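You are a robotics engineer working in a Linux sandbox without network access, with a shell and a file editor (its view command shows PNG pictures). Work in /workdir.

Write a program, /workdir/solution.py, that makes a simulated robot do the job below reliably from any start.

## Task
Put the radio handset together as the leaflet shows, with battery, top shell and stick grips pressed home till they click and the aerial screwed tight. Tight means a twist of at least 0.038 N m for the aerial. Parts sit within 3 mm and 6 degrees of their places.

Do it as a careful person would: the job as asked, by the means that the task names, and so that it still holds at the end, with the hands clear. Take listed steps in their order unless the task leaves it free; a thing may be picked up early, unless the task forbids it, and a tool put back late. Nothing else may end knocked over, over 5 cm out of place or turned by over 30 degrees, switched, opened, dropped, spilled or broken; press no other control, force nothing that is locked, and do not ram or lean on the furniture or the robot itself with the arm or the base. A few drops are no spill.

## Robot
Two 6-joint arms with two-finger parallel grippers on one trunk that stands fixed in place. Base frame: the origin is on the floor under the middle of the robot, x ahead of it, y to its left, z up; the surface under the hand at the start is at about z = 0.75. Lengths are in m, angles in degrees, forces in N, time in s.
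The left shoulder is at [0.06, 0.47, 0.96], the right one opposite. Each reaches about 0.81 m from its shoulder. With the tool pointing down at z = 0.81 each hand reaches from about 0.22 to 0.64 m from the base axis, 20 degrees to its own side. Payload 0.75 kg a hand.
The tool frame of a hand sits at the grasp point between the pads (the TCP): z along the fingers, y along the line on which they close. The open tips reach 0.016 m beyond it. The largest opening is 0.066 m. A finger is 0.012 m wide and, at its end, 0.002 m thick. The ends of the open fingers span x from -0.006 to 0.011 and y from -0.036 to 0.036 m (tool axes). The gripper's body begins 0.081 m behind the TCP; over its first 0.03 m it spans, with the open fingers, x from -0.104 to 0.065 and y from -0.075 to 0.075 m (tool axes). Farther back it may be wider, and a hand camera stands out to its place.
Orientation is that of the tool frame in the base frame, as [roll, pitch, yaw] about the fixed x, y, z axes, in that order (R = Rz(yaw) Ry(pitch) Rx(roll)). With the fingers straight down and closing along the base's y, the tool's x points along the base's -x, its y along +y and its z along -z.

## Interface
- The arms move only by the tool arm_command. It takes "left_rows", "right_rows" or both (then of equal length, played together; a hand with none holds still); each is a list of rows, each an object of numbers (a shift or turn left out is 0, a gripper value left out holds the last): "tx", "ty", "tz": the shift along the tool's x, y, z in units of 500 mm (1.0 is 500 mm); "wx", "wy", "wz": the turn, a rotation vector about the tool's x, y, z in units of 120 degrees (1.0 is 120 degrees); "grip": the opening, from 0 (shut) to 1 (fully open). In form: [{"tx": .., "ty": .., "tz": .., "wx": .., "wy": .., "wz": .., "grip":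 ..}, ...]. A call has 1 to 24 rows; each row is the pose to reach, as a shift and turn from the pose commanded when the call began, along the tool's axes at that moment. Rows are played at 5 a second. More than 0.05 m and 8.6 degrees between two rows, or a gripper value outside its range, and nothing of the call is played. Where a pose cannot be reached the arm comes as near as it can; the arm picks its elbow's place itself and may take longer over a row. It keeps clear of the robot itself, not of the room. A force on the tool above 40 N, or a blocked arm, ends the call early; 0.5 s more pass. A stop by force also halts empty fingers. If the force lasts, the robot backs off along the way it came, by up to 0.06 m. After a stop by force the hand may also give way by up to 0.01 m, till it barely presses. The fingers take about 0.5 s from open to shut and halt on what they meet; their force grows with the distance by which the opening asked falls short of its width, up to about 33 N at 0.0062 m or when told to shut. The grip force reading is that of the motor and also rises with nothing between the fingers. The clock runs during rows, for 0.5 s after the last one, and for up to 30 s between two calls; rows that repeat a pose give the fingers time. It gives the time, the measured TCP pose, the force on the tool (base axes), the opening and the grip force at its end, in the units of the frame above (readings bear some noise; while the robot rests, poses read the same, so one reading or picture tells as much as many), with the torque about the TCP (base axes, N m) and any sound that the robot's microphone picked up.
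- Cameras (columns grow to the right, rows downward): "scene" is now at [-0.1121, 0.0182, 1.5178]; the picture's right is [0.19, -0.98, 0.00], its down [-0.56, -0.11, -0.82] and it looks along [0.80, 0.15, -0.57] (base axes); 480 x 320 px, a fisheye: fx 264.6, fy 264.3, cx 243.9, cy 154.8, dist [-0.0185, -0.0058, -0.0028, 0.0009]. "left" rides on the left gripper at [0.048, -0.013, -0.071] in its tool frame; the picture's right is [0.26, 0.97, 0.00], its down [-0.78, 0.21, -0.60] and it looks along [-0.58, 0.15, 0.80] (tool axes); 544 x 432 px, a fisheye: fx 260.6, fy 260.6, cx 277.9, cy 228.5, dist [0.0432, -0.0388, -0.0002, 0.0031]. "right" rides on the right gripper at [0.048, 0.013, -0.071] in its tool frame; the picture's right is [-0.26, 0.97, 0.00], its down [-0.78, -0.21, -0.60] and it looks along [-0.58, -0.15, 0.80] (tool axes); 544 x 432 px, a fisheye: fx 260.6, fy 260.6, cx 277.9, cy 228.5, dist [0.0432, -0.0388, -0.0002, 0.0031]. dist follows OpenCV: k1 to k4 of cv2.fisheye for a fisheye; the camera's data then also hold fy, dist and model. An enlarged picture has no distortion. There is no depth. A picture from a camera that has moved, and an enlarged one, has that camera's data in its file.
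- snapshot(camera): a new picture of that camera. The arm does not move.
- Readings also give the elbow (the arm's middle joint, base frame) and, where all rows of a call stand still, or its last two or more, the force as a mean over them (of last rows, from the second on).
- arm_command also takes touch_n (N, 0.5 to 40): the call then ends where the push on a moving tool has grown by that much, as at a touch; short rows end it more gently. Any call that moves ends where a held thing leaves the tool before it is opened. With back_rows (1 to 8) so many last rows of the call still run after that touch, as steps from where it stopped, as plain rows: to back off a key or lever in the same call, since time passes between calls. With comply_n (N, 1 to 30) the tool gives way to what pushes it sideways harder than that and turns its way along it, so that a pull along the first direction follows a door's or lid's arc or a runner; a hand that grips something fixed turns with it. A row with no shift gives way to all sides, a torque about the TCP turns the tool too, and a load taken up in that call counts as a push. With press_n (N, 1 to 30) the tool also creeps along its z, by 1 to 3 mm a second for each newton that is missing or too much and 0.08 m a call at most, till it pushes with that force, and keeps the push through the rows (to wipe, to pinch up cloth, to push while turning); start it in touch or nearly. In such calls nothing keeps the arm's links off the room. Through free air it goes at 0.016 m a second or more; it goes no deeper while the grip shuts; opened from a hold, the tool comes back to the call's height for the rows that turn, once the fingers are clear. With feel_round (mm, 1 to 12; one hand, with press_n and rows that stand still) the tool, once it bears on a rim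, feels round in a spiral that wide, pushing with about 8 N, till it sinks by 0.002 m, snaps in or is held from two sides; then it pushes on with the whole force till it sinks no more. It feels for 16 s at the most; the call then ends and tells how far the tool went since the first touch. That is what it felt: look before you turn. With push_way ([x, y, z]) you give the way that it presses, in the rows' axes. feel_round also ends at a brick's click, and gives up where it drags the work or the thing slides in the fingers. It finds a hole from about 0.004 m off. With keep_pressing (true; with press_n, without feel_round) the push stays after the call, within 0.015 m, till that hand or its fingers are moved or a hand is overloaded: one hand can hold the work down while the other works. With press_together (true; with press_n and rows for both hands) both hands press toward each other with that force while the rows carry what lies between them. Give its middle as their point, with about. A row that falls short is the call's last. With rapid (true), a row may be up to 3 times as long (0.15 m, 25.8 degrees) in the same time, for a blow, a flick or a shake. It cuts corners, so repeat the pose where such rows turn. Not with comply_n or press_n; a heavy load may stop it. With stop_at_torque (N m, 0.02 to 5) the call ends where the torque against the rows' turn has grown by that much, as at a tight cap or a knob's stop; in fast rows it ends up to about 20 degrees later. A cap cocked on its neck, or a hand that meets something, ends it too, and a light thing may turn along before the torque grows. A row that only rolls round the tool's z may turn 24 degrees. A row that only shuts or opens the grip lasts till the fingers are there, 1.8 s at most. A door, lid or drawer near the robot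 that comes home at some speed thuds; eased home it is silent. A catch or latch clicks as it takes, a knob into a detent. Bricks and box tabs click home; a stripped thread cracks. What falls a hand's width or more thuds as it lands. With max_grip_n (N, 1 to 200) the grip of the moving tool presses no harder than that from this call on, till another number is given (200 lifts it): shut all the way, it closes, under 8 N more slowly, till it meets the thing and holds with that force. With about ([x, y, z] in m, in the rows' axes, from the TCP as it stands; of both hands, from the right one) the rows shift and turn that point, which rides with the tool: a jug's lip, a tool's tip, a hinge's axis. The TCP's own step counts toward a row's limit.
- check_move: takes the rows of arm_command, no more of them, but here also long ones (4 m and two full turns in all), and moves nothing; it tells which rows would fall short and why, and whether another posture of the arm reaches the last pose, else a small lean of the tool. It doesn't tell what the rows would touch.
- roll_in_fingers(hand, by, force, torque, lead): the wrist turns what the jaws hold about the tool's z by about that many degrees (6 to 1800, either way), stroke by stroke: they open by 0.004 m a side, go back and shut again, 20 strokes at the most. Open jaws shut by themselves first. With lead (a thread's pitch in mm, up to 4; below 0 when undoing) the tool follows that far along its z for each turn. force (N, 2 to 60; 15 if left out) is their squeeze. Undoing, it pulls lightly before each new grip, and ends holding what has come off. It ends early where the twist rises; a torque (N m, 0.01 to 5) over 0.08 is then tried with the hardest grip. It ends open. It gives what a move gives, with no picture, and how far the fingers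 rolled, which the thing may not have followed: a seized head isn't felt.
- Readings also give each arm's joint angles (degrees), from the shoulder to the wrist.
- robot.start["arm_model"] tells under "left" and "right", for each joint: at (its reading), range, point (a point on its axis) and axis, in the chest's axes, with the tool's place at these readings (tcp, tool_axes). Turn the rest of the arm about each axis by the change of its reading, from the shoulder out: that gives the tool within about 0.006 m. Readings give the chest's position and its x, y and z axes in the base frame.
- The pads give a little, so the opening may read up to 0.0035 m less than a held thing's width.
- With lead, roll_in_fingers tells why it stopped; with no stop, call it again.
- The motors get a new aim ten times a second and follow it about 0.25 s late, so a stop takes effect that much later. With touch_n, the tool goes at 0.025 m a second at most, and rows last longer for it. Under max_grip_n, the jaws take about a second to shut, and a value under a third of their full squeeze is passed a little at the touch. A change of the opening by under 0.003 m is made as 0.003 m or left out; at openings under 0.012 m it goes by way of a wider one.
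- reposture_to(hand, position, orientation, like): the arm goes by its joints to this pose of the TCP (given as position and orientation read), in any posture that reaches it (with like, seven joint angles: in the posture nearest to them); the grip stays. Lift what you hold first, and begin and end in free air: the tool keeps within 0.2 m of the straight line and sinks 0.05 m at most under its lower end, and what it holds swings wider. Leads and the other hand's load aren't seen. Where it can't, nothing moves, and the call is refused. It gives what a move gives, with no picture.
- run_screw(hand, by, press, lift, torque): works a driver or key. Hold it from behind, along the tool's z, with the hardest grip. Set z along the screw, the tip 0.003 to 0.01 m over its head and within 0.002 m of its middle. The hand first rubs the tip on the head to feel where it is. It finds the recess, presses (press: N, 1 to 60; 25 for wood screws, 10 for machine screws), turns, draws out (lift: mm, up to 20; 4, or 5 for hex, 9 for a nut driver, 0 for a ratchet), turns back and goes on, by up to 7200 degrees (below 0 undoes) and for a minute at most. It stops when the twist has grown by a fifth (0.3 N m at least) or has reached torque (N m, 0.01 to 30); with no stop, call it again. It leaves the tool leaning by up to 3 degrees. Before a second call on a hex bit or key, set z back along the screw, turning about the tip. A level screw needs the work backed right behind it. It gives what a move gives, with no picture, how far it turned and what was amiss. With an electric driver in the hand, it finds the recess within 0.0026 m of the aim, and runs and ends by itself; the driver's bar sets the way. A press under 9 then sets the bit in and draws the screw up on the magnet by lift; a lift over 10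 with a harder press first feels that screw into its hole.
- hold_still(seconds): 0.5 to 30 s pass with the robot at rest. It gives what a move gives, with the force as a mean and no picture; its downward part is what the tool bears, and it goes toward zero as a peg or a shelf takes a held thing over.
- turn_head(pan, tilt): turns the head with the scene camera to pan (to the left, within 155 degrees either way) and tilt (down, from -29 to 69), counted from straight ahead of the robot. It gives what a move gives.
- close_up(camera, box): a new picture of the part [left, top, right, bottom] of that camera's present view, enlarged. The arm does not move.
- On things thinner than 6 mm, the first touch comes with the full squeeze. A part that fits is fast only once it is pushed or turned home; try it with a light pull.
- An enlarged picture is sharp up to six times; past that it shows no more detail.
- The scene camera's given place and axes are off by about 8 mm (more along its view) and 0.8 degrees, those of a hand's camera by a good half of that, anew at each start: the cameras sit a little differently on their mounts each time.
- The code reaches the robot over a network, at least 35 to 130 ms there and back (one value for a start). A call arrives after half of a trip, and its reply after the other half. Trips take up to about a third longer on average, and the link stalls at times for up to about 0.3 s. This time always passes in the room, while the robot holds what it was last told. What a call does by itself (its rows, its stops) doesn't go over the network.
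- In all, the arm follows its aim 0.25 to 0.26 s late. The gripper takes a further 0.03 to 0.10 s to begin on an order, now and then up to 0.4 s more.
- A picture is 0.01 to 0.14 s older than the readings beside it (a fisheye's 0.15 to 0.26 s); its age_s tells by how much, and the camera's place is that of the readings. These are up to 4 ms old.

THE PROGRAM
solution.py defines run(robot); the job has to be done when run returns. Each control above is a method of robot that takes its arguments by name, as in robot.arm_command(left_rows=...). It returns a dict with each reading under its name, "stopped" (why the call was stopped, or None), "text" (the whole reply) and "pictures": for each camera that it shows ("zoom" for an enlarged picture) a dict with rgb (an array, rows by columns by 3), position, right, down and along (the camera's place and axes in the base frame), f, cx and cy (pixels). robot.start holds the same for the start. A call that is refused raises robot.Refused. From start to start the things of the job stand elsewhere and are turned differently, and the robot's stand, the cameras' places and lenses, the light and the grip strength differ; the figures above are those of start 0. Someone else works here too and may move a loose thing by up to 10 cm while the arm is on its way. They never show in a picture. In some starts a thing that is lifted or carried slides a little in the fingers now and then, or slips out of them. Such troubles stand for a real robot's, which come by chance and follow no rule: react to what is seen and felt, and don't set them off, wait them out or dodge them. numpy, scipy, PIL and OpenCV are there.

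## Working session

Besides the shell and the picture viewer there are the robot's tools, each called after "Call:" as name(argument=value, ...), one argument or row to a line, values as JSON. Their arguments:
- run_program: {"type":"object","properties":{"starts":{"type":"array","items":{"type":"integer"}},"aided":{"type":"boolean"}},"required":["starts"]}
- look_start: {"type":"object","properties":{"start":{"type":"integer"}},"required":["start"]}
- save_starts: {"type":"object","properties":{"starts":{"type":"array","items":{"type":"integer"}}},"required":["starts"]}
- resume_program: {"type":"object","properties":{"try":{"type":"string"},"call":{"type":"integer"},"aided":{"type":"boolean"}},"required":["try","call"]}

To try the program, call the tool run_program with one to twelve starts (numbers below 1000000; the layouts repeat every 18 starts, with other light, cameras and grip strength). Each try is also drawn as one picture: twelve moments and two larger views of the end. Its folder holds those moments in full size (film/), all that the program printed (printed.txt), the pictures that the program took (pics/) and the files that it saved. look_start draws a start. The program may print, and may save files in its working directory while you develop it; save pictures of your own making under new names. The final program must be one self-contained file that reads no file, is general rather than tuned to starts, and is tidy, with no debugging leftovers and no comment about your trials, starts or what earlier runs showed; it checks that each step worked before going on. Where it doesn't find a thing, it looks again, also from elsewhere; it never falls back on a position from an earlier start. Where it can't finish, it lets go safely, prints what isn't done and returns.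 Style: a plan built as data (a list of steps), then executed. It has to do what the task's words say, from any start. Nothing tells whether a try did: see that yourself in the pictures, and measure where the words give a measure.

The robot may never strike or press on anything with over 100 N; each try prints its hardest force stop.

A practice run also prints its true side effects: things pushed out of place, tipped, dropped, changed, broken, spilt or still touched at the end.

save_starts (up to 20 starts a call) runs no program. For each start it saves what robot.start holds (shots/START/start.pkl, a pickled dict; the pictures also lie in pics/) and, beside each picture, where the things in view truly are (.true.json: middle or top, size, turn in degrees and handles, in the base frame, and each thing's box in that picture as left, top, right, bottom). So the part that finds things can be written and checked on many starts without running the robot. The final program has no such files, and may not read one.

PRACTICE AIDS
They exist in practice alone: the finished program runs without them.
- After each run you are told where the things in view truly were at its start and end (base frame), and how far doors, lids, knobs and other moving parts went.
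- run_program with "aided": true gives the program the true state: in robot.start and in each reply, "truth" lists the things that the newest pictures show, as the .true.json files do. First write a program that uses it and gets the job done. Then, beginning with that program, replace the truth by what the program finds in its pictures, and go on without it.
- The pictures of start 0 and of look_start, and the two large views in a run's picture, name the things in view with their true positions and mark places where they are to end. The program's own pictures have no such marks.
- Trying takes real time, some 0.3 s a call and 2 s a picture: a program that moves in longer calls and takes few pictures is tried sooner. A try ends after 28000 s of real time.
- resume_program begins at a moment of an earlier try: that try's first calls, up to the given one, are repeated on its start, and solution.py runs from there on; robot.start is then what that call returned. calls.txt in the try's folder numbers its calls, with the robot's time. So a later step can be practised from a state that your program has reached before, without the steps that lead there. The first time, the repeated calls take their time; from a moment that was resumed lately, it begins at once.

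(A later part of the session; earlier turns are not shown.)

```bash
cd /workdir/dev; cat world.py; cat shapes.py
```

```text
from plan import *


# ---------------------------------------------------------------- finding things

WOODS = [(1, 1, 1), (0.7, 0.63, 0.39), (0.85, 0.65, 0.48)]


def block(xs, ys, zs):
    return np.array([(x, y, z) for x in xs for y in ys for z in zs])


def wood_colour(shots, fixture):
    """The colour that the board has in these pictures of one camera."""
    spots = carry(fixture, block(np.linspace(-0.13, 0.11, 25), np.linspace(-0.25, 0.25, 50), (0,)))
    colours = np.concatenate([shot.sample(shot.project(spots)[None])[0][shot.inside(shot.project(spots))] for shot in shots])
    return np.median(colours[colours[:, 1] >= np.median(colours[:, 1]) * 0.75], axis=0)


@functools.lru_cache(32)
def tinted(shot, tint, glare=1.15):
    """Where the picture has this tint, lit or in shade. What is more than glare times as bright as a wood is not that wood."""
    shares = shot.smooth / shot.wood
    hue, brightness = unit(shares), np.linalg.norm(shares, axis=-1)
    rivals = np.max([hue @ unit(wood) * (brightness < glare * np.linalg.norm(wood)) for wood in WOODS], axis=0)
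    least = min((1 + (unit(WOODS) @ unit(tint)).max()) / 2, 0.98)
    least, darkest, brightest = (0.97, 0.27, 1.5) if max(tint) < 0.5 else (np.maximum(rivals, least), 0.13, 2)
    brightness = brightness / np.linalg.norm(tint)
    return (hue @ unit(tint) > least) & (brightness > darkest) & (brightness < brightest)


def landed(part, T, eye, ground):
    """The pose at which the part meets the ground when it is slid along the line of sight."""
    sight = unit(carry(T, part.middle) - eye)
    trials = pose(R=T[:3, :3]) + np.zeros((200, 1, 1))
    trials[:, :3, 3] = T[:3, 3] + np.linspace(-0.06, 0.04, 200)[:, None] * sight
    above = np.cumprod(ground.room(trials, part.centre[None], 0) > 0)
    return trials[np.argmax(np.arange(200) * above * (ground.room(trials, part.cloud, 0) > 0))]


def levelled(part, T):
    """The pose without a small tilt, which a part that lies flat cannot have."""
    up = T[2, :3]
    rest = max((rpy(*rest)[2] for rest in part.rests), key=lambda axis: axis @ up)
    lying = rest if abs(rest[2]) > 0.5 or not part.is_round else np.r_[unit(up[:2]) * np.linalg.norm(rest[:2]), rest[2]]
    if lying @ up < math.cos(math.radians(10 if part.is_round else 3.5 if part.overhangs else 6)):
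        return T
    return T @ pose(part.centre, turn(np.cross(lying, up))) @ pose(-part.centre)


def grid_over(part, T, shot):
    """Pixels that cover the part at pose T, and the area that each stands for."""
    corners = shot.project(carry(T, part.corners))
    low, high = np.maximum(corners.min(0), 0), np.minimum(corners.max(0), shot.size - 1)
    pitch = max(1, int(math.sqrt(np.prod(np.maximum(high - low, 0)) / 1500) + 0.5))
    pixels = np.stack(np.meshgrid(*[np.arange(int(a), b, pitch, dtype=int) for a, b in zip(low, high)]), -1).reshape(-1, 2)
    return pixels[part.coloured(T, shot, pixels)], pitch ** 2


def shows(part, T, shot):
    """The share of the part at pose T that has its colour in the picture."""
    pixels, _ = grid_over(part, T, shot)
    return tinted(shot, part.tint)[pixels[:, 1], pixels[:, 0]].mean() if len(pixels) > 10 else 0.0


def in_view(part, T, shot):
    """The share of the part at pose T that lies within the picture."""
    return shot.inside(shot.project(carry(T, part.cloud))).mean()


def back_to_front(part, T, shot):
    """Whether the part's blanks lie at the other end than they would at pose T."""
    if part.is_round:
        return False
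    colour, both, shares = tinted(shot, part.tint), (T, part.reversed(T)), []
    for one, other in (both, both[::-1]):
        pixels, _ = grid_over(part, one, shot)
        pixels = pixels[~part.coloured(other, shot, pixels)]
        shares.append(colour[pixels[:, 1], pixels[:, 0]].sum() / (len(pixels) + 10))
    return shares[1] > shares[0] + 0.12


def overlap(part, T, shot, patch):
    """How well the part at pose T matches a patch of its colour, from 0 to 1. It may take in other patches too."""
    pixels, area = grid_over(part, T, shot)
    own, others = patch[pixels[:, 1], pixels[:, 0]], tinted(shot, part.tint)[pixels[:, 1], pixels[:, 0]]
    return (own | others).sum() * area / max((~own).sum() * area + patch.sum(), 1)


def patches(part, shot, ground):
    """The patches of the part's colour that could be the part."""
    scale = shot.f / (shot.T[2, 3] - TABLE) * abs(shot.T[2, 2])
    taken = np.zeros(shot.rgb.shape[:2], bool)
    for glare in (1.15, np.inf):
        mask = tinted(shot, part.tint, glare) & ~taken
        joined = cv2.morphologyEx(mask.astype(np.uint8), cv2.MORPH_CLOSE, np.ones((2 * int(0.002 * scale) + 1,) * 2))
        count, labels, stats, centres = cv2.connectedComponentsWithStats(joined)
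        for k in range(1, count):
            spot = shot.on_level(centres[k], TABLE + 0.022)
            area = stats[k, cv2.CC_STAT_AREA] * (np.linalg.norm(spot - shot.T[:3, 3]) / shot.f) ** 2
            if 0.25 < area / part.area < 2 and ground.within_bounds(spot):
                taken |= labels == k
                yield mask & (labels == k)


def identify(part, shot, patch, ground):
    """The score and pose of the part's best fit to a patch. In doubt, the part stands upright and leans on nothing."""
    def scored(T, share, _, odds=1.0):
        return odds * share * in_view(part, T, shot) * overlap(part, T, shot, patch) * (1.0 if T[2, 2] > 0.85 else 0.87), T

    def leaning(poses, angle):
        tilted = [pose(carry(T, part.centre), turn(np.r_[way, 0]) @ T[:3, :3]) @ pose(-part.centre) for T in poses for way in circle(math.radians(angle), pieces=8)]
        starts = [start for T in tilted for start in candidates(part.shape, T, shot, (), 0.008, keep=1)]
        return [scored(*refine(part.shape, T, [shot], stiffness=belief(3, 10), scales=(3, 2, 1)), 0.9) for T in starts]

    def best(fits):
        return max(fits, key=lambda f: f[0], default=(0.0, None))

    eye, spot = shot.T[:3, 3], shot.on_level(np.argwhere(patch).mean(0)[::-1], TABLE + 0.022)
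    stiffness, fits, ends = belief(3, 6 if part.overhangs else 2, 10), [], []
    for attitudes in part.attitudes:
        guesses = []
        for R in attitudes:
            T = landed(part, pose(spot - R @ part.centre, R), eye, ground)
            pixels, _ = grid_over(part, T, shot)
            if len(pixels):
                guesses.append(shifted(T, spot - shot.on_level(pixels.mean(0), TABLE + 0.022)))
        guesses = sorted(guesses, key=lambda T: -overlap(part, T, shot, patch))[:2 if fits and not part.is_round else 4]
        fits += [scored(*refine(part.shape, T, [shot], stiffness=stiffness, scales=scales)) for T in guesses for scales in ((4, 2, 1), (2, 1))]
        if fits and not ends and not part.is_round:
            ends = [best(fits)[1], part.reversed(best(fits)[1])]
            fits += [scored(*locate(part.shape, T, [shot], reach=0.014, rolls=(-4, 0, 4), stiffness=stiffness, keep=2)) for T in ends]
    if ends and 0.15 < best(fits)[0] < 0.7:
        fits += leaning(ends + [best(fits)[1]], 20)
        fits += leaning([best(fits)[1], part.reversed(best(fits)[1])], 7)
    score, T = best(fits)
    return score, T if T is None else landed(part, T, eye, ground)


def fallen(part, shot, patch, ground):
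    """The score and pose of a slender part that lies with its body in the patch, from the edges that lead away from there."""
    spot = shot.on_level(np.argwhere(patch).mean(0)[::-1], TABLE + 0.022)
    lying, near = pose(R=rpy(*part.rests[1])) @ pose(-part.centre), np.linspace(-0.006, 0.006, 9)
    guess = sweep(Shape().add(part.shape, lying), shot, spot[0] + near, spot[1] + near, spot[2], range(0, 360, 2)) @ lying
    T, share, _ = refine(part.shape, guess, [shot], stiffness=belief(3, 6), scales=(4, 2, 1))
    return (in_view(part, T, shot) == 1) * share * min(3 * overlap(part, T, shot, patch), 0.8), landed(part, T, shot.T[:3, 3], ground)


class Bench:
    """What is where on the table. The lower shell, as the head camera finds it, fixes the frame for both arms."""

    def __init__(self, rig):
        self.rig, self.parts, self.seated = rig, loose_parts(), {}
        self.board, self.pegs, self.blocks, self.shell, self.leaflet = board_shape(), pegs_shape(), blocks_shape(), lower_shell_shape(), []
        self.head = self.fixture = self.wood = None
        self.correction = np.eye(4)

    def handset(self, without=None, blocks=True):
        """The shape of the handset as far as it is put together."""
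        shape = Shape().add(self.shell, np.eye(4))
        for part, place in self.seated.items():
            if part is not without:
                shape.add(part.shape, place)
        return shape.add(self.blocks, np.eye(4)) if blocks else shape

    def look(self, points, margin=0):
        picture = self.rig.enlarge("scene", self.head, points, margin)
        return Shot(picture, self.correction @ camera_pose(picture), self.wood)

    def halves(self, fixture):
        return [self.look(carry(fixture, block((-0.2, 0.2), ys, (0,)))) for ys in ((-0.08, 0.36), (-0.42, 0.06))]

    def outskirts(self):
        return [self.look(block(xs, (y, y + 0.35), (TABLE,))) for xs in ((0.2, 0.5), (0.45, 0.75)) for y in (-0.62, -0.32, -0.02, 0.28)]

    def find_fixture(self, pan, tilt):
        """Find the board and the leaflet with the head turned this way."""
        self.rig.call("turn_head", pan=pan, tilt=tilt)
        self.head, self.correction = camera_pose(self.rig.call("snapshot", camera="scene")["pictures"]["scene"]), np.eye(4)
        wide, height = self.look(block((0.2, 0.75), (-0.5, 0.7), (TABLE, 1.0))), TABLE + BOARD_HEIGHT * MM
        T = sweep(self.board, wide, np.arange(0.27, 0.6, 0.006), np.arange(-0.25, 0.25, 0.006), height, range(-30, 31, 3))
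        T = locate(self.board, T, [wide], stiffness=belief(12, 1, 3))[0]
        both = self.handset().add(self.board, np.eye(4))
        T, share, _ = locate(both, T, self.halves(T), reach=0.07, ranges=(0.97, 1, 1.03), stiffness=belief(20, 1, 3), keep=4)
        if share < 0.5:
            return False
        eye = wide.T[:3, 3]
        upright = pose(eye, turn(np.cross(T[:3, 2], UP))) @ pose(-eye)
        self.correction = pose((height - (upright @ T)[2, 3]) * UP) @ upright
        self.fixture, wide.T = self.correction @ T, self.correction @ wide.T
        self.wood, shape = wood_colour([wide], self.fixture), leaflet_shape()
        xs, ys = self.fixture[0, 3] + np.arange(0.18, 0.36, 0.006), self.fixture[1, 3] + np.arange(0.2, 0.55, 0.006)
        self.leaflet = [(shape, sweep(shape, wide, xs, ys, TABLE, range(-16, 17, 2)))]
        return True

    def ground(self):
        return Relief([(self.board, self.fixture), (self.handset(), self.fixture)], self.fixture)

    def loose(self):
        return [part for part in self.parts.values() if part not in self.seated]

    def relief(self, without=None):
        things = [(shape, self.fixture) for shape in (self.board, self.pegs, self.handset(without))] + self.leaflet
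        return Relief(things + [(p.shape, p.pose) for p in self.loose() if p is not without and p.pose is not None], self.fixture)

    def sightings(self, part, shots, ground, fit=identify):
        """Scores and poses of what may be the part, best first, leaving out what is known to be another part."""
        others = np.array([carry(p.pose, p.centre) for p in self.parts.values() if p is not part and p.pose is not None
                           and (p not in self.seated or unit(p.tint) @ unit(part.tint) > 0.97)]).reshape(-1, 3)
        found = []
        for shot in shots:
            eye = shot.T[:3, 3]
            for score, T in (fit(part, shot, patch, ground) for patch in patches(part, shot, ground)):
                if score > 0.15 and (np.linalg.norm(np.cross(others - eye, unit(carry(T, part.centre) - eye)), axis=1) > 0.009).all():
                    found.append((score, T))
        return sorted(found, key=lambda f: -f[0])

    def find(self, part, shots, look):
        """Find the part in the pictures and confirm it in a closer one."""
        ground, part.pose = self.ground(), None
        for fit in (identify, fallen) if part.slender else (identify,):
            for _, rough in self.sightings(part, shots, ground, fit)[:3]:
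                for score, T in self.sightings(part, [look(carry(rough, part.corners), 5)], ground, fit):
                    if score > 0.4 and part.apart(T, rough) < 0.04:
                        part.pose = part.squared(levelled(part, T))
                        return True
        return False

    def survey(self):
        """Find every loose part that is not where it was last seen."""
        shots = self.halves(self.fixture)
        for part in self.loose():
            if part.pose is not None and max(shows(part, part.pose, shot) for shot in shots) < 0.4:
                part.pose = None
        for part in self.loose():
            if part.pose is None:
                self.find(part, shots, self.look)

    def seat(self, part, place):
        part.pose, self.seated[part] = self.fixture @ place, place

    def unseat(self, part):
        part.pose = None
        del self.seated[part]
from geo import *


# ---------------------------------------------------------------- the parts, in mm, turned as the leaflet shows them

BOARD = outline(250, 520, centre=(-10, 0))
BOARD_HEIGHT = 14
TABLE = 0.75


def board_shape():
    """The board with its two rails."""
    shape = Shape(8)
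    shape.prism(BOARD, -BOARD_HEIGHT, 0, foot=False)
    for y in (148, 192):
        shape.prism(outline(48, 6, centre=(35, y)), 0, 8)
    return shape


def pegs_shape():
    shape = Shape(8)
    for centre in ((-75, -127), (-75, -172), (-40, -222)):
        shape.prism(outline(5, 5, centre=centre), 0, 7)
    return shape


def blocks_shape():
    """The blocks that hold the lower shell on the board, with a little play."""
    shape = Shape(2)
    for side in (1, -1):
        for centre, size in [((side * 33.3, y), (10.9, 21.7)) for y in (57.9, 0, -57.9)] + [((0, side * 86.2), (21.7, 10.9))]:
            shape.prism(outline(*size, centre=centre), 0, 8.45)
            shape.ring(2.2, 9, centre)
    return shape


def lower_shell_shape():
    shape = Shape(2)
    outer, inner = outline(54, 160, 9.1), outline(48.9, 154.9, 6.5)
    for k in range(len(outer)):
        wall = np.array([outer[k - 1], outer[k], inner[k], inner[k - 1]])
        shape.solid(np.r_[level(wall, 0), level(wall, 13.7)])
    shape.solid(np.r_[level(inner, 0), level(inner, 2.8)])
    for corners, z in ((outer, 13.7), (inner, 13.7), (inner, 2.8), (outer, 0)):
        shape.loop(corners, z)
    for side in (1, -1):
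        shape.turned([(4, 2.8), (4, 10.8), (1.96, 10.8), (1.96, 15.75)], (side * 13, -21 + side * 34))
        shape.turned([(3, 2.8), (3, 10.8)], (-side * 13, -21 + side * 34))
        for y in (29.2, 67.6):
            shape.prism(outline(1.85, 9.5, centre=(side * 14.5, y)), 2.8, 6.7)
        for y in (22, -66):
            shape.prism(outline(3.4, 8.1, centre=(side * 22.7, y)), 2.8, 16)
    shape.prism(outline(30.8, 2.5, centre=(0, 23)), 2.8, 6.7)
    shape.turned([(4.45, 2.8), (4.45, 25.3), (2, 25.3), (2, 33.8), (1.2, 35)], (0, -69), rings=(0, 1, 2, 3))
    return shape


def battery_shape():
    shape = Shape(1.5)
    core = outline(24, 42.8, centre=(0, -1.6))
    shape.solid(np.concatenate([level(outline(24 + 2 * r, 42.8 + 2 * r, r, (0, -1.6), 2), 8.5 + side * z)
                                for r, z in ((1, 7.5), (0.7, 8.2), (0.01, 8.5)) for side in (1, -1)]))
    for k in range(4):
        for a, b in (((*core[k - 1], 1), (*core[k], 1)), ((*core[k - 1], 16), (*core[k], 16)), ((*core[k], 1), (*core[k], 16))):
            shape.cone(a, b, 1, 1)
    shape.line((-12, 11.85, 17), (12, 11.85, 17))
    shape.path([(-12.8, 11.85, 16.8), (-12.8, 20.6, 16.8), (12.8, 20.6, 16.8), (12.8, 11.85, 16.8)])
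    for x, radius in ((-6.3, 2.9), (6.3, 3.7)):
        shape.add(round_shape([(radius, 20.8), (radius, 24)], rings=(1,), spacing=1.5), pose((x * MM, 0, 8.5 * MM), rpy(-90)))
    return shape


def circuit_board_shape():
    shape = Shape(1.5)
    shape.prism(outline(38, 80, 2.66, pieces=2), 0, 1.6, foot=False)
    for side in (1, -1):
        centre = (0, side * 22.95)
        shape.ring(2.24, 1.6, (side * 13, side * 34))
        shape.prism(outline(15.2, 15.2, centre=centre), 1.6, 11.8, foot=False)
        shape.prism(outline(3.8, 9.75, centre=(-9.5, centre[1])), 2.3, 10.95)
        shape.ring(4.96, 12.1, centre)
        shape.turned([(2.2, 14.5), (2.2, 28.25), (1.3, 29.15)], centre, rings=(1, 2))
    shape.prism(outline(6.8, 6.8), 1.6, 4.1)
    shape.turned([(2, 4.1), (2, 10.2)])
    shape.prism(outline(5, 18, centre=(13.45, 0)), 1.6, 3.3, foot=False)
    shape.turned([(2.5, 1.6), (2.5, 9.1)], (-13.95, -12))
    return shape


def top_shell_shape():
    shape = Shape(2)
    shape.prism(outline(54, 160, 9), 0, 13.6)
    shape.loop(outline(29.9, 56, centre=(0, 45.2)), 13.6)
    for y in (2, -44):
        shape.ring(9.9, 14.1, (0, y))
        shape.ring(6.15, 14.1, (0, y))
    shape.ring(6.35, 13.6, (0, -21))
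    shape.ring(2.5, 13.6, (0, -69))
    return shape


def round_shape(profile, rings=None, spacing=1.0):
    """A body of which no picture tells the turn about its axis."""
    shape = Shape(spacing)
    shape.turned(profile, rings=rings)
    shape.freedoms = 5
    return shape


def bead_shape():
    """The top of the aerial, round the middle of its bead."""
    return round_shape([(2, -14), (2, -2.3), (3.3, -2.3), (3.3, 2.2), (0.9, 3.7)], (2, 3), 0.5)


def leaflet_shape():
    """A card that leans back on its stand."""
    shape = Shape(8)
    face = [(-92, -210, 0), (56, -210, 265), (56, 210, 265), (-92, 210, 0)]
    shape.path(face + face[:1])
    shape.solid(face + [(96, -210, 0), (96, 210, 0)])
    return shape


# ---------------------------------------------------------------- the hand, in mm in the tool frame

OPENING = 0.066
PAD = np.array([2.9, 0, 13.8]) * MM
FINGER_TIP = np.array([(8.2, -0.1, 16.45), (-1.65, -0.15, 16.3), (-1.6, 1.5, 17.5), (7.9, 1.5, 17.5)])
FINGER_WAIST = np.array([(15.35, 3.95, -21.7), (-15.2, 3.6, -21.7), (-15, 18.4, -21.7), (15.75, 18.4, -21.7)])
FINGER_WINDOW = np.array([(-5.45, 3.8, -21.7), (1.9, 1.7, -1.2), (5.85, 3.8, -21.7)])
HAND_BODY = [((-36, 36), (-77, 77), (-135, -80)), ((-105, -36), (-26, 26), (-150, -78)), ((28, 67), (-32, 32), (-115, -58)),
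             ((-45, 45), (-45, 45), (-220, -135))]


def fingers_shape(opening):
    shape = Shape(1)
    root = 2 * FINGER_WAIST - FINGER_TIP
    for side in (1, -1):
        tip, waist, window, far = ((p + (0, opening / MM / 2, 0)) * (1, side, 1) for p in (FINGER_TIP, FINGER_WAIST, FINGER_WINDOW, root))
        shape.solid(np.r_[tip, far])
        shape.path([waist[1], tip[1], tip[0], tip[3], waist[3]])
        shape.path(window)
    return shape


def finger_points(opening):
    """Points on the outside of both fingers."""
    corners = [FINGER_TIP + share * (FINGER_WAIST - FINGER_TIP) for share in np.r_[0:0.5:0.1, 0.5:2.5:0.25]]
    points = np.concatenate([c + share * (np.roll(c, 1, 0) - c) for c in corners for share in (0, 0.33, 0.67)])
    points[:, 1] = np.minimum(points[:, 1], 30) + opening / MM / 2
    return np.r_[points, points * (1, -1, 1)] * MM


def body_points():
    """Points on the outside of the gripper's body and wrist."""
    points = []
    for box in HAND_BODY:
        grid = np.stack(np.meshgrid(*[np.linspace(a, b, int((b - a) / 14) + 2) for a, b in box]), -1).reshape(-1, 3)
        points.append(grid[((grid == np.min(box, 1)) | (grid == np.max(box, 1))).any(1)])
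    return np.concatenate(points) * MM
```

```bash
cd /workdir/dev; cat l; ./l 040_start504 400 2>/dev/null | grep -v '^ *[0-9.]* *find \(batt\|circ\|lamp\|top\|aer\)' | awk '/second stick grip/{f=1} f' | head -120 | cut -c1-200
```

```text
#!/bin/sh
for d in /workdir/runs/$1*; do echo "## $d"; grep -E "${3:-FAILURE|TEXT|>> [^c]|Error|File|REAL}" $d/log.txt | grep -v -E "heard: snap$|arm_command stops so far" | cut -c1-130 | head -${2:-14}; done
 564.6   FAILURE the second stick grip does not click home @ click new carry_out
 571.8  >> inspect left
 586.1   FAILURE the second stick grip is not where it was @ sight pick new
 596.8  >> inspect left
 635.3   FAILURE the fingers did not close on the second stick grip @ pick new bring
 681.0  >> set_down right
 783.3   TEXT arm_command right hand out of reach, approached as far as the arm can: row 1 (row 1: the arm would meet the robot's 
 800.8  >> press_home left
 975.5  >> straddle left
```

```bash
cd /workdir; grep -v '      J' runs/040_start504/log.txt | awk '$1>495 && $1<830' | cut -c1-210
```

```text
 505.7   watch 121 0.85 0.75 find [ -0.1  -1.5  24.5   0.5   0.7 149.2] in hand [ 5.4  0.2 26.7]
 510.4   watch 124 0.83 0.74 find [  0.7   0.2  15.   -0.1  -0.  149.1] in hand [ 5.4  0.1 26.7]
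 514.9   watch 127 0.85 0.75 find [ -0.2   0.4  11.9   0.3  -0.  149.1] in hand [ 5.4  0.1 26.7]
 524.2     lower 7.6 short 2.1
 525.4     push 9 True [ 0.  -0.5 -0.2] F [-1.  -2.6  6.3]
 525.4   watch 130 0.81 0.74 find [ -0.3  -0.7   7.2   0.1   0.7 148.9] in hand [ 5.4  0.2 26.7]
 529.5     push 16 True [ 0.1 -0.  -0.2] F [ 3.8  6.3 12.6]
 530.6     push 20 True [-1.7 -2.9 -1.7] F [ 2.2  3.2 16.7]
 531.8     push 24 True [-3.9 -7.9 -9.5] F [ 4.7 10.3 18. ]
 532.7   fit 134 <genexpr> 0.46 [-0.4 -0.4  1.8  4.  -1.4  0.1]
 532.7   fit 135 <genexpr> 0.87 [ -0.6  -6.    5.2 -30.6   2.3  -0.5]
 532.7   fit 136 <genexpr> 0.45 [-0.4 -2.2  2.2 -5.3 -1.6  0.1]
 532.7   fit 137 <genexpr> 0.88 [ -0.6  -4.3   4.1 -19.1   2.2  -0.5]
 532.7   fit 138 <genexpr> 0.45 [ -0.5  -4.3   2.9 -15.7  -0.3  -0.6]
 532.7   watch 138 0.45 0.75 find [ -0.   -1.9   5.  -16.5 -48.2 141. ] in hand [-3.4 -0.4 22.1]
 547.0  >> press_home left
 552.1   fit 141 check 0.14 [  0.8   0.1  -4.4   1.1 -10.5  -0.9]
 552.1   CHECK inf inf inf handset 0.67
 558.2     n [-0.2  0.   0.2]
 560.1     lower 4.0 short 1.8
 561.3     push 12 True [-3.7  4.9 -7.6] F [ 2.5 -1.6  3.5]
 564.6   FAILURE the second stick grip does not click home @ click new carry_out
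 571.8 ===== review second stick grip cpu 172
 571.8 ===== click second stick grip cpu 172
 571.8  >> inspect left
 577.2   fit 143 check 0.23 [ -0.2  -0.7 -10.7  -3.5   0.8   0.1]
 577.2   CHECK inf inf inf handset 0.71
 577.2  MOVE left True 1.0 lean 23 15
 586.1   fit 144 sight 0.36 [  0.4   2.8  -9.6  -0.2  -8.1 -12.2]
 586.1   FAILURE the second stick grip is not where it was @ sight pick new
 596.8 ===== review second stick grip cpu 176
 596.8 ===== click second stick grip cpu 176
 596.8  find second stick grip (array([ -0.6, -46.9,  35.5]), array([ 90. ,   0. , -32.7]))
 596.8  >> inspect left
 604.6   fit 146 check 0.17 [  1.1   0.5  -5.3   5.9 -12.3  -1.9]
 604.6   CHECK inf inf inf handset 0.71
 604.6  MOVE left True 8.7 lean 35 55
 625.9   fit 147 sight 0.79 [-1.4 -0.4 -1.6 -0.1 -2.7  0. ]
 628.6   fit 148 sight 0.76 [ 0.2 -0.3 -0.1 -0.1 -0.1 -4.8]
 633.0     n [-0.6  0.7  0.3]
 634.1   grip 0.0 -> 0.0  25.2 N
 635.3   FAILURE the fingers did not close on the second stick grip @ pick new bring
 645.9 ===== review second stick grip cpu 193
 645.9 ===== click second stick grip cpu 193
 645.9  find second stick grip False
 645.9  find second stick grip (array([ 165.6, -168.6,   -6.4]), array([ 90. ,  -0. , 120.2]))
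 645.9  MOVE right False 13.4 lean 15 10
 669.8   fit 149 sight 0.66 [-0.9 -1.  -0.4 -0.3 -2.5  3.9]
 673.4   fit 150 sight 0.60 [ 0.2 -0.5 -0.3 -0.1  0.1  0. ]
 677.5     n [ 0.8  0.4 -0.5]
 678.6   grip 0.0 -> 13.4  33.0 N
 681.0  >> set_down right
 692.0     lower 4.8 short 1.0
 704.4  MOVE right True 6.2 lean 50 40
 723.5   fit 153 sight 0.84 [-2.3 -1.9  6.2 -1.4 -1.4 -0. ]
 726.9   fit 154 sight 0.81 [ 0.1 -1.  -1.7 -0.  -0.  -0. ]
 731.0   grip 0.0 -> 13.4  32.9 N
 741.9   watch 156 0.54 0.60 find [  1.1  -1.   25.2   0.5  -0.9 -92.3] in hand [-6.4  0.2 25.2]
 746.1   watch 159 0.94 0.56 find [ -0.2   4.2  18.4   0.8   0.3 -91.9] in hand [-6.4  0.2 25.2]
 750.2   watch 162 0.93 0.59 find [ -1.8   0.5  10.6  -0.1   0.  -91.6] in hand [-6.4  0.2 25.2]
 761.6     lower 6.1 short 3.7
 762.8     push 9 True [ 0.1  0.1 -0.2] F [0.5 1.1 6.6]
 762.8   watch 165 0.92 0.57 find [  0.2  -1.8   8.6   0.1  -0.8 -91.7] in hand [-6.4  0.2 25.2]
 767.0   watch 168 0.93 0.64 find [ -0.5  -0.2   9.   -0.5  -0.2 -91.9] in hand [-6.6  0.2 25.6]
 778.3     lower 5.7 short 0.8
 780.0     d [-0.1  0.8 -1.5]
 780.0   watch 171 0.92 0.70 find [  0.2  -0.4   1.6  -0.6   0.  -92.1] in hand [-6.6  0.2 25.6]
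 783.3   TEXT arm_command right hand out of reach, approached as far as the arm can: row 1 (row 1: the arm would meet the robot's body; short by 0.018 m and 2.0 degrees)
 783.3     push 16 False [-0.3  0.9 -0.8] F [-1.3 -5.   7.2]
 784.3   watch 174 0.94 0.72 find [ -0.8  -0.1   1.5  -1.6   1.3 -92.5] in hand [-6.6  0.1 25.6]
 800.8  >> press_home left
 807.6   fit 177 check 0.87 [-0.1 -0.   1.2  0.  -1.  -0. ]
 807.6   CHECK 0.1 1.2 1.0 handset 0.51
 813.5     n [-1.2  1.1  0.5]
 815.1     n [-1.   0.2 -1.4]
 816.7     n [ 0.1 -0.1  2.2]
 818.6     lower 4.0 short 2.7
 819.8     push 12 True [-0.3  0.4 -0.4] F [-3.8  6.4  7.5]
 821.0     push 16 True [ 0.2  0.1 -0.7] F [ 5.1 -7.2 14.2]
 822.1   TEXT arm_command heard: snap
 822.1     push 20 True [-0.   0.4 -1.5] F [-2.   3.  13.6]
 825.4   fit 179 check 0.80 [-0.   0.  -0.3  0.2 -0.1 -0. ]
 825.4   CHECK 0.0 -0.3 0.2 handset 0.53
 825.4 ===== lay aerial cpu 247
```

```bash
cd /workdir/dev; cat t45.py; sed -i "s#glob('[^']*')#glob('/workdir/runs/0[34][05-7]_start*/log.txt')#" t45.py; python3 t45.py | cut -c1-200 | tail -120
```

```text
import glob,re
for d in sorted(glob.glob('/workdir/runs/03[67]_*')):
    step=None; out=[]; last=None; side='?'
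    for l in open(d+'/log.txt'):
        if '=====' in l: step=l.split('=====')[1].split('cpu')[0].strip()
        if not step or 'grip' not in step: continue
        if 'MOVE' in l: side='h'+l.split('MOVE')[1].split()[0][0]+l.split()[-1]
        if 'press_home' in l:
            side='P'+l.split()[-1][0]
        if 'snap' in l and 'TEXT' in l: last='snap'; continue
        m=re.search(r'push (\d+) \w+ \[(.*?)\] F \[(.*?)\]',l)
        if m:
            f=int(m[1]); v=[float(x) for x in m[2].split()]
            if last=='snap' or f==(40 if side[0]=='P' else 36): out.append('%s%s:%s%d(%.1f,%.1f,%.1f)'%(step[6],side,'OK' if last=='snap' else 'no',f,*v))
            last=None
    print(d[-3:],' '.join(out))Traceback (most recent call last):
  File "/workdir/dev/t45.py", line 4, in <module>
    for l in open(d+'/log.txt'):
             ~~~~^^^^^^^^^^^^^^
NotADirectoryError: [Errno 20] Not a directory: '/workdir/runs/030_start0/log.txt/log.txt'
```

```bash
cd /workdir/dev; cat > t62.py <<'E'
import glob,re
for d in sorted(glob.glob('/workdir/runs/03[3-7]_*')+glob.glob('/workdir/runs/04*_*')):
    step=None; out=[]; w=None; pend=None
    try: lines=open(d+'/log.txt').readlines()
    except Exception: continue
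    for l in lines:
        if '=====' in l: step=l.split('=====')[1].split('cpu')[0].strip()
        if not step or 'grip' not in step: continue
        if 'MOVE' in l: side=l.split('MOVE')[1].split()[0][0]+l.split()[-1]; w=None
        if 'press_home' in l: w=None
        m=re.search(r'watch .*?\[(.*?)\]',l)
        if m:
            v=[float(x) for x in m[1].split()]
            if pend: 
                if pend[0][2]>5: out.append('%s from(%.1f %.1f %.1f) F%d %s to(%.1f %.1f %.1f tilt %.0f)'%(side,*pend[0][:3],pend[1],'SNAP' if pend[2] else '',*v[:3],max(abs(v[3]),abs(v[4]))))
                pend=None
            w=v
        if 'snap' in l and 'TEXT' in l and pend: pend[2]=True
        m=re.search(r'push (\d+) \w+ \[(.*?)\] F \[(.*?)\]',l)
        if m and int(m[1])>=16 and w: 
            pend=pend or [w,0,False]; pend[1]=int(m[1])
    if out: print(d[-12:],' | '.join(out))
E
python3 t62.py
```

```text
036_start215 l0 from(0.9 -0.7 7.7) F36  to(1.7 -1.1 6.0 tilt 4) | r5 from(-1.2 0.1 7.3) F20  to(-0.2 0.1 1.3 tilt 4)
036_start217 l15 from(-0.0 0.6 7.1) F16  to(-2.4 1.1 3.7 tilt 8)
037_start309 r15 from(0.3 0.9 8.8) F20  to(-0.4 -0.4 1.2 tilt 3)
037_start315 l0 from(-1.0 -0.2 7.8) F36  to(-0.1 0.2 3.5 tilt 15)
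037_start316 l10 from(-0.9 -0.8 7.8) F24 SNAP to(-0.4 0.7 -1.0 tilt 4)
037_start317 l20 from(-1.0 -0.1 7.1) F16  to(-1.8 0.6 3.0 tilt 1)
037_start318 l20 from(1.1 0.1 8.3) F24  to(-0.2 1.4 5.2 tilt 27) | r30 from(0.4 1.1 8.1) F32 SNAP to(-1.4 -0.7 0.6 tilt 6)
037_start319 r0 from(0.5 1.0 9.3) F32  to(2.5 4.1 2.3 tilt 6)
037_start320 l10 from(0.6 -1.0 6.3) F16  to(0.1 0.5 -0.0 tilt 0)
037_start321 r15 from(0.3 0.9 8.8) F20  to(-0.6 -0.3 2.1 tilt 10)
037_start322 r5 from(-0.3 -0.8 7.2) F16  to(-0.6 -1.6 3.2 tilt 4)
040_start504 l5 from(0.8 -0.5 8.5) F36  to(0.9 -0.1 6.8 tilt 1) | l5 from(-0.8 0.9 7.0) F16  to(-2.2 2.2 2.0 tilt 1) | r15 from(-0.3 -0.7 7.2) F24  to(-0.0 -1.9 5.0 tilt 48)
040_start507 l20 from(-0.4 0.7 7.1) F20  to(-1.0 1.3 1.9 tilt 7)
040_start510 r15 from(-1.0 0.1 7.8) F16  to(-1.8 -0.6 2.2 tilt 1)
040_start514 l10 from(0.3 -1.1 8.1) F36  to(-0.9 0.6 1.4 tilt 10)
```

```bash
cd /workdir; grep -v '      J' runs/040_start508/log.txt | awk '$1>80 && $1<520' | grep -v '^ *[0-9.]* *[nd] \[' | cut -c1-250
```

```text
  85.1   fit 6 calibrate 0.71 [-0.7  0.6  0.3  0.4  0.8 -0. ]
  85.1  MOVE left True 0.2 lean 5 5
  94.9   fit 7 sight 0.77 [-0.4 -2.2 -1.5  0.8  1.2 -0.7]
 100.3   fit 8 sight 0.68 [ 0.3  0.2 -0.7  0.1 -1.5  0.2]
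 107.6   grip 0.0 -> 25.3  33.0 N
 114.9   TEXT arm_command stopped in row 17 (left hand): the held thing left the tool; the commanded pose is now the measured one
 114.9   FAILURE the arm was stopped on its way (stopped in row 17 (left hand): the held thing left the tool; the commanded pose is now the measured one) @ follow travel insert
 124.6 ===== review battery cpu 56
 124.6 ===== click battery cpu 56
 124.6  find battery (array([57.1, 38.2, 17.6]), array([ 180. ,   -0. , -175.7]))
 124.6  MOVE left False 21.2 lean 40 50
 165.4   fit 9 sight 0.90 [-0.8  1.2  1.1 -0.9 -2.6 -0.5]
 170.3   fit 10 sight 0.83 [-0.   0.2  0.2  0.4 -1.   0.2]
 180.3   grip 0.0 -> 47.3  33.0 N
 183.3  >> set_down left
 195.1   TEXT arm_command left hand out of reach, approached as far as the arm can: row 3 (row 3: the arm would meet the robot's body; short by 0.005 m and 0.0 degrees)
 195.1   FAILURE the arm was stopped on its way (out of reach) @ follow go set_down
 196.2  >> put_aside left
 196.2  >> set_down left
 212.0     lower 6.3 short 2.0
 224.9 ===== review battery cpu 91
 224.9 ===== click battery cpu 91
 224.9  find battery (array([-96.5, 198.5,  17.3]), array([-180. ,    0. ,   60.4]))
 224.9  MOVE left False 19.8 lean 45 45
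 254.3   fit 13 sight 0.92 [ 1.5  0.3  0.1 -1.2  0.1 -0.3]
 258.9   fit 14 sight 0.89 [ 0.  -0.2  0.1  0.2 -0.3 -0. ]
 265.4   grip 0.0 -> 47.3  33.1 N
 268.2   TEXT arm_command stopped in row 9 (left hand): the held thing left the tool; the commanded pose is now the measured one
 268.2   FAILURE the arm was stopped on its way (stopped in row 9 (left hand): the held thing left the tool; the commanded pose is now the measured one) @ follow go pick
 279.5 ===== review battery cpu 116
 279.5 ===== click battery cpu 116
 279.5  find battery (array([-95.7, 219.2,  17.4]), array([-180. ,   -0. ,   39.7]))
 279.5  MOVE left False 19.8 lean 45 45
 305.8   fit 15 sight 0.93 [ 1.2 -0.3  0.5 -1.   0.2  0.1]
 309.4   fit 16 sight 0.88 [ 0.4 -0.4 -0.2 -0.  -0.2  0. ]
 313.4   grip 0.0 -> 47.3  32.9 N
 315.8  >> set_down left
 328.3     lower 5.2 short 2.0
 341.1  MOVE left False 9.4 lean 45 45
 367.1   fit 18 sight 0.84 [-0.6  3.6 -0.7  1.3 -2.9 -1. ]
 371.5   fit 19 sight 0.73 [-0.2  0.3 -0.4 -0.3  3.   0.3]
 377.2   grip 0.0 -> 47.3  32.9 N
 379.7  >> set_down left
 393.4     lower 5.2 short 1.7
 404.0  MOVE left True 0.1 lean 5 5
 409.2   fit 21 sight 0.78 [-2.3  3.9  0.6  0.7  2.4 -0.2]
 414.2   fit 22 sight 0.69 [ 0.2  0.1 -0.  -0.1 -1.1 -0. ]
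 420.0   grip 0.0 -> 25.3  33.4 N
 426.6   watch 23 0.72 0.75 find [ 1.3  1.6 19.1  0.8 -1.1  0.8] in hand [ 2.5  0.6 24.4]
 429.9   watch 25 0.72 0.71 find [-0.4 -0.3 12.7 -0.2 -0.4 -0.1] in hand [ 2.4  0.7 24.5]
 432.7   watch 27 0.75 0.69 find [-1.3  0.6  7.2  0.1 -0.  -0.1] in hand [ 2.4  0.8 24.5]
 440.2     lower 6.0 short 3.4
 441.4     push 9 True [ 0.5 -0.4 -0.2] F [ 1.8 -0.8  7.1]
 441.4   watch 29 0.72 0.62 find [ 0.5 -1.3  4.7 -0.4 -0.7 -0.6] in hand [ 2.4  0.6 24.3]
 444.2   watch 31 0.72 0.59 find [ 1.2 -1.3  8.1 -0.4 -0.1  0.2] in hand [ 2.3  0.8 24.4]
 447.6     lower 7.0 short 0.8
 449.2   watch 33 0.74 0.55 find [ 0.2  0.9  2.2  0.7  0.9 -0.2] in hand [ 2.7  0.6 23.9]
 451.6     push 16 True [ 0.5 -0.2 -1.2] F [ 3.4 -3.6 13.3]
 452.8   TEXT arm_command heard: snap
 452.8     push 20 True [ 0.3  0.  -2.1] F [-0.3 -0.6 17. ]
 453.9   watch 35 0.76 0.53 find [ 0.2  1.   0.2  0.3 -0.5  0.1] in hand [ 2.4  0.7 24.2]
 458.5   fit 38 check 0.81 [ 0.2  1.2  1.1  1.6 -1.1  0.1]
 458.5   CHECK 1.2 1.1 1.9 handset 0.57
 458.5 ===== lay circuit board cpu 170
 466.3  MOVE left True 0.1 lean 0 0
 473.5   fit 39 sight 0.85 [-0.3  0.5  0.5 -0.   0.  -0.2]
 476.1   fit 40 sight 0.83 [-0.3 -0.2 -0.1 -0.1  0.   0.1]
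 482.0   grip 0.0 -> 18.4  33.0 N
 488.2   watch 41 0.68 0.74 find [ 0.   1.9 24.4  0.4  0.2  0.8] in hand [27.5  1.7 21.7]
 491.4   watch 43 0.71 0.65 find [-1.1 -2.2 14.1 -0.1 -0.1 -0.2] in hand [27.5  1.8 21.6]
 494.5   watch 45 0.72 0.66 find [-0.3  0.2  9.6  0.1  0.1 -0.1] in hand [27.5  1.8 21.6]
 505.6     lower 6.9 short 2.4
 506.8     push 9 True [-0.1 -0.1 -2. ] F [-3.3  3.9  1.9]
 508.5   watch 47 0.74 0.67 find [ 0.3 -0.1  2.2 -0.2  0.1 -0.2] in hand [27.5  1.8 21.6]
 511.0     push 8 True [-1.7  1.  -2.2] F [-6.5  8.5  3.3]
 512.1   watch 49 0.71 0.67 find [-0.4  0.4  0.3  0.1  0.8 -0.1] in hand [27.5  1.8 21.6]
 517.0   fit 52 check 0.80 [-0.4  0.3  0.1  0.1  0.2 -0.1]
 517.0   CHECK 0.5 0.1 0.2 handset 0.68
 517.0 ===== lay lamp button cpu 179
```

```bash
cd /workdir; for s in 507 509 510; do echo "## $s"; grep -v '      J' runs/040_start$s/log.txt | grep -B4 -A7 FAILURE | cut -c1-200; done
```

```text
## 507
 204.1   CHECK 0.5 0.2 0.2 handset 0.60
 204.1 ===== lay lamp button cpu 77
 211.9  MOVE left True 0.0 lean 0 0
 218.7   fit 39 sight 0.01 [  1.6 -14.9   1.1   0.    0.    0. ]
 218.7   FAILURE the lamp button is not where it was @ sight pick new
 227.9 ===== review lamp button cpu 78
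 227.9  find lamp button (array([ -84.5, -130.1,   -0. ]), array([ 0.,  0., -0.]))
 227.9  >> inspect left
 235.4   fit 41 check 0.73 [ 0.4 -0.6 -0.2 -0.2 -0.3  0.1]
 235.4   CHECK 0.7 -0.2 0.3 handset 0.67
 235.4 ===== lay lamp button cpu 82
 241.9  MOVE left True 0.1 lean 0 0
## 509
 484.3   CHECK 0.1 -0.1 1.2 handset 0.63
 484.3 ===== click second stick grip cpu 136
 492.7  MOVE right True 3.0 lean 15 15
 500.1   fit 108 sight 0.09 [  4.1 -13.4  -0.5   0.   -0.    0. ]
 500.1   FAILURE the second stick grip is not where it was @ sight pick new
 510.4 ===== review second stick grip cpu 138
 510.4 ===== click second stick grip cpu 138
 510.4  find second stick grip (array([ -41.8, -296.9,  -13.8]), array([0., 0., 0.]))
 510.4  MOVE right True 1.2 lean 20 20
 520.9   fit 109 sight 0.86 [-2.8  5.5  0.7  0.   0.1  0. ]
 523.8   fit 110 sight 0.80 [ 0.6  0.   0.4  0.1  0.2 -0. ]
 528.0     n [ 0.5  0.4 -0.7]
## 510
 178.9   fit 30 sight 0.77 [ 0.1  0.2  0.1 -0.   0.   0. ]
 183.3     n [-0.7  0.7 -0.5]
 184.4   grip 0.0 -> 18.3  32.3 N
 186.4   TEXT arm_command stopped in row 5 (left hand): the held thing left the tool; the commanded pose is now the measured one
 186.4   FAILURE the arm was stopped on its way (stopped in row 5 (left hand): the held thing left the tool; the commanded pose is now the measured one) @ follow go pick
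 198.2 ===== review circuit board cpu 73
 198.2 ===== lay circuit board cpu 73
 198.2  find circuit board (array([ 35.4, 172.5,   7.1]), array([ 0., -0.,  1.]))
 198.2  MOVE left True 0.4 lean 5 5
 216.4   fit 31 sight 0.79 [-0.7  1.   0.8 -0.4 -0.   0.1]
 218.5   fit 32 sight 0.77 [-0.1  0.2 -0.1 -0.   0.   0. ]
 222.9     n [-0.1  0.7 -0.4]
--
 255.4   CHECK 0.5 0.3 0.4 handset 0.64
 255.4 ===== lay lamp button cpu 90
 265.6  MOVE left True 0.6 lean 15 15
 272.2   fit 45 sight 0.05 [ 12.3 -26.3   0.7   0.    0.   -0. ]
 272.2   FAILURE the lamp button is not where it was @ sight pick new
 281.2 ===== review lamp button cpu 92
 281.2  find lamp button (array([71. , 50.9,  0. ]), array([ 0., -0.,  0.]))
 281.2  >> calibrate right
 288.2   fit 46 find_fingers 0.92 [ 0.1 -1.1 -8.3 -0.1 -0.5 -0.1]
 288.2   fit 47 calibrate 0.74 [ 4.5 -2.8 -3.4 -2.4  0.5  0.5]
 295.3   fit 48 calibrate 0.72 [ 0.2  1.3  0.4 -0.2 -0.2 -0.2]
 305.4   fit 49 calibrate 0.74 [ 1.3  0.5  1.5 -0.   0.1 -0. ]
```

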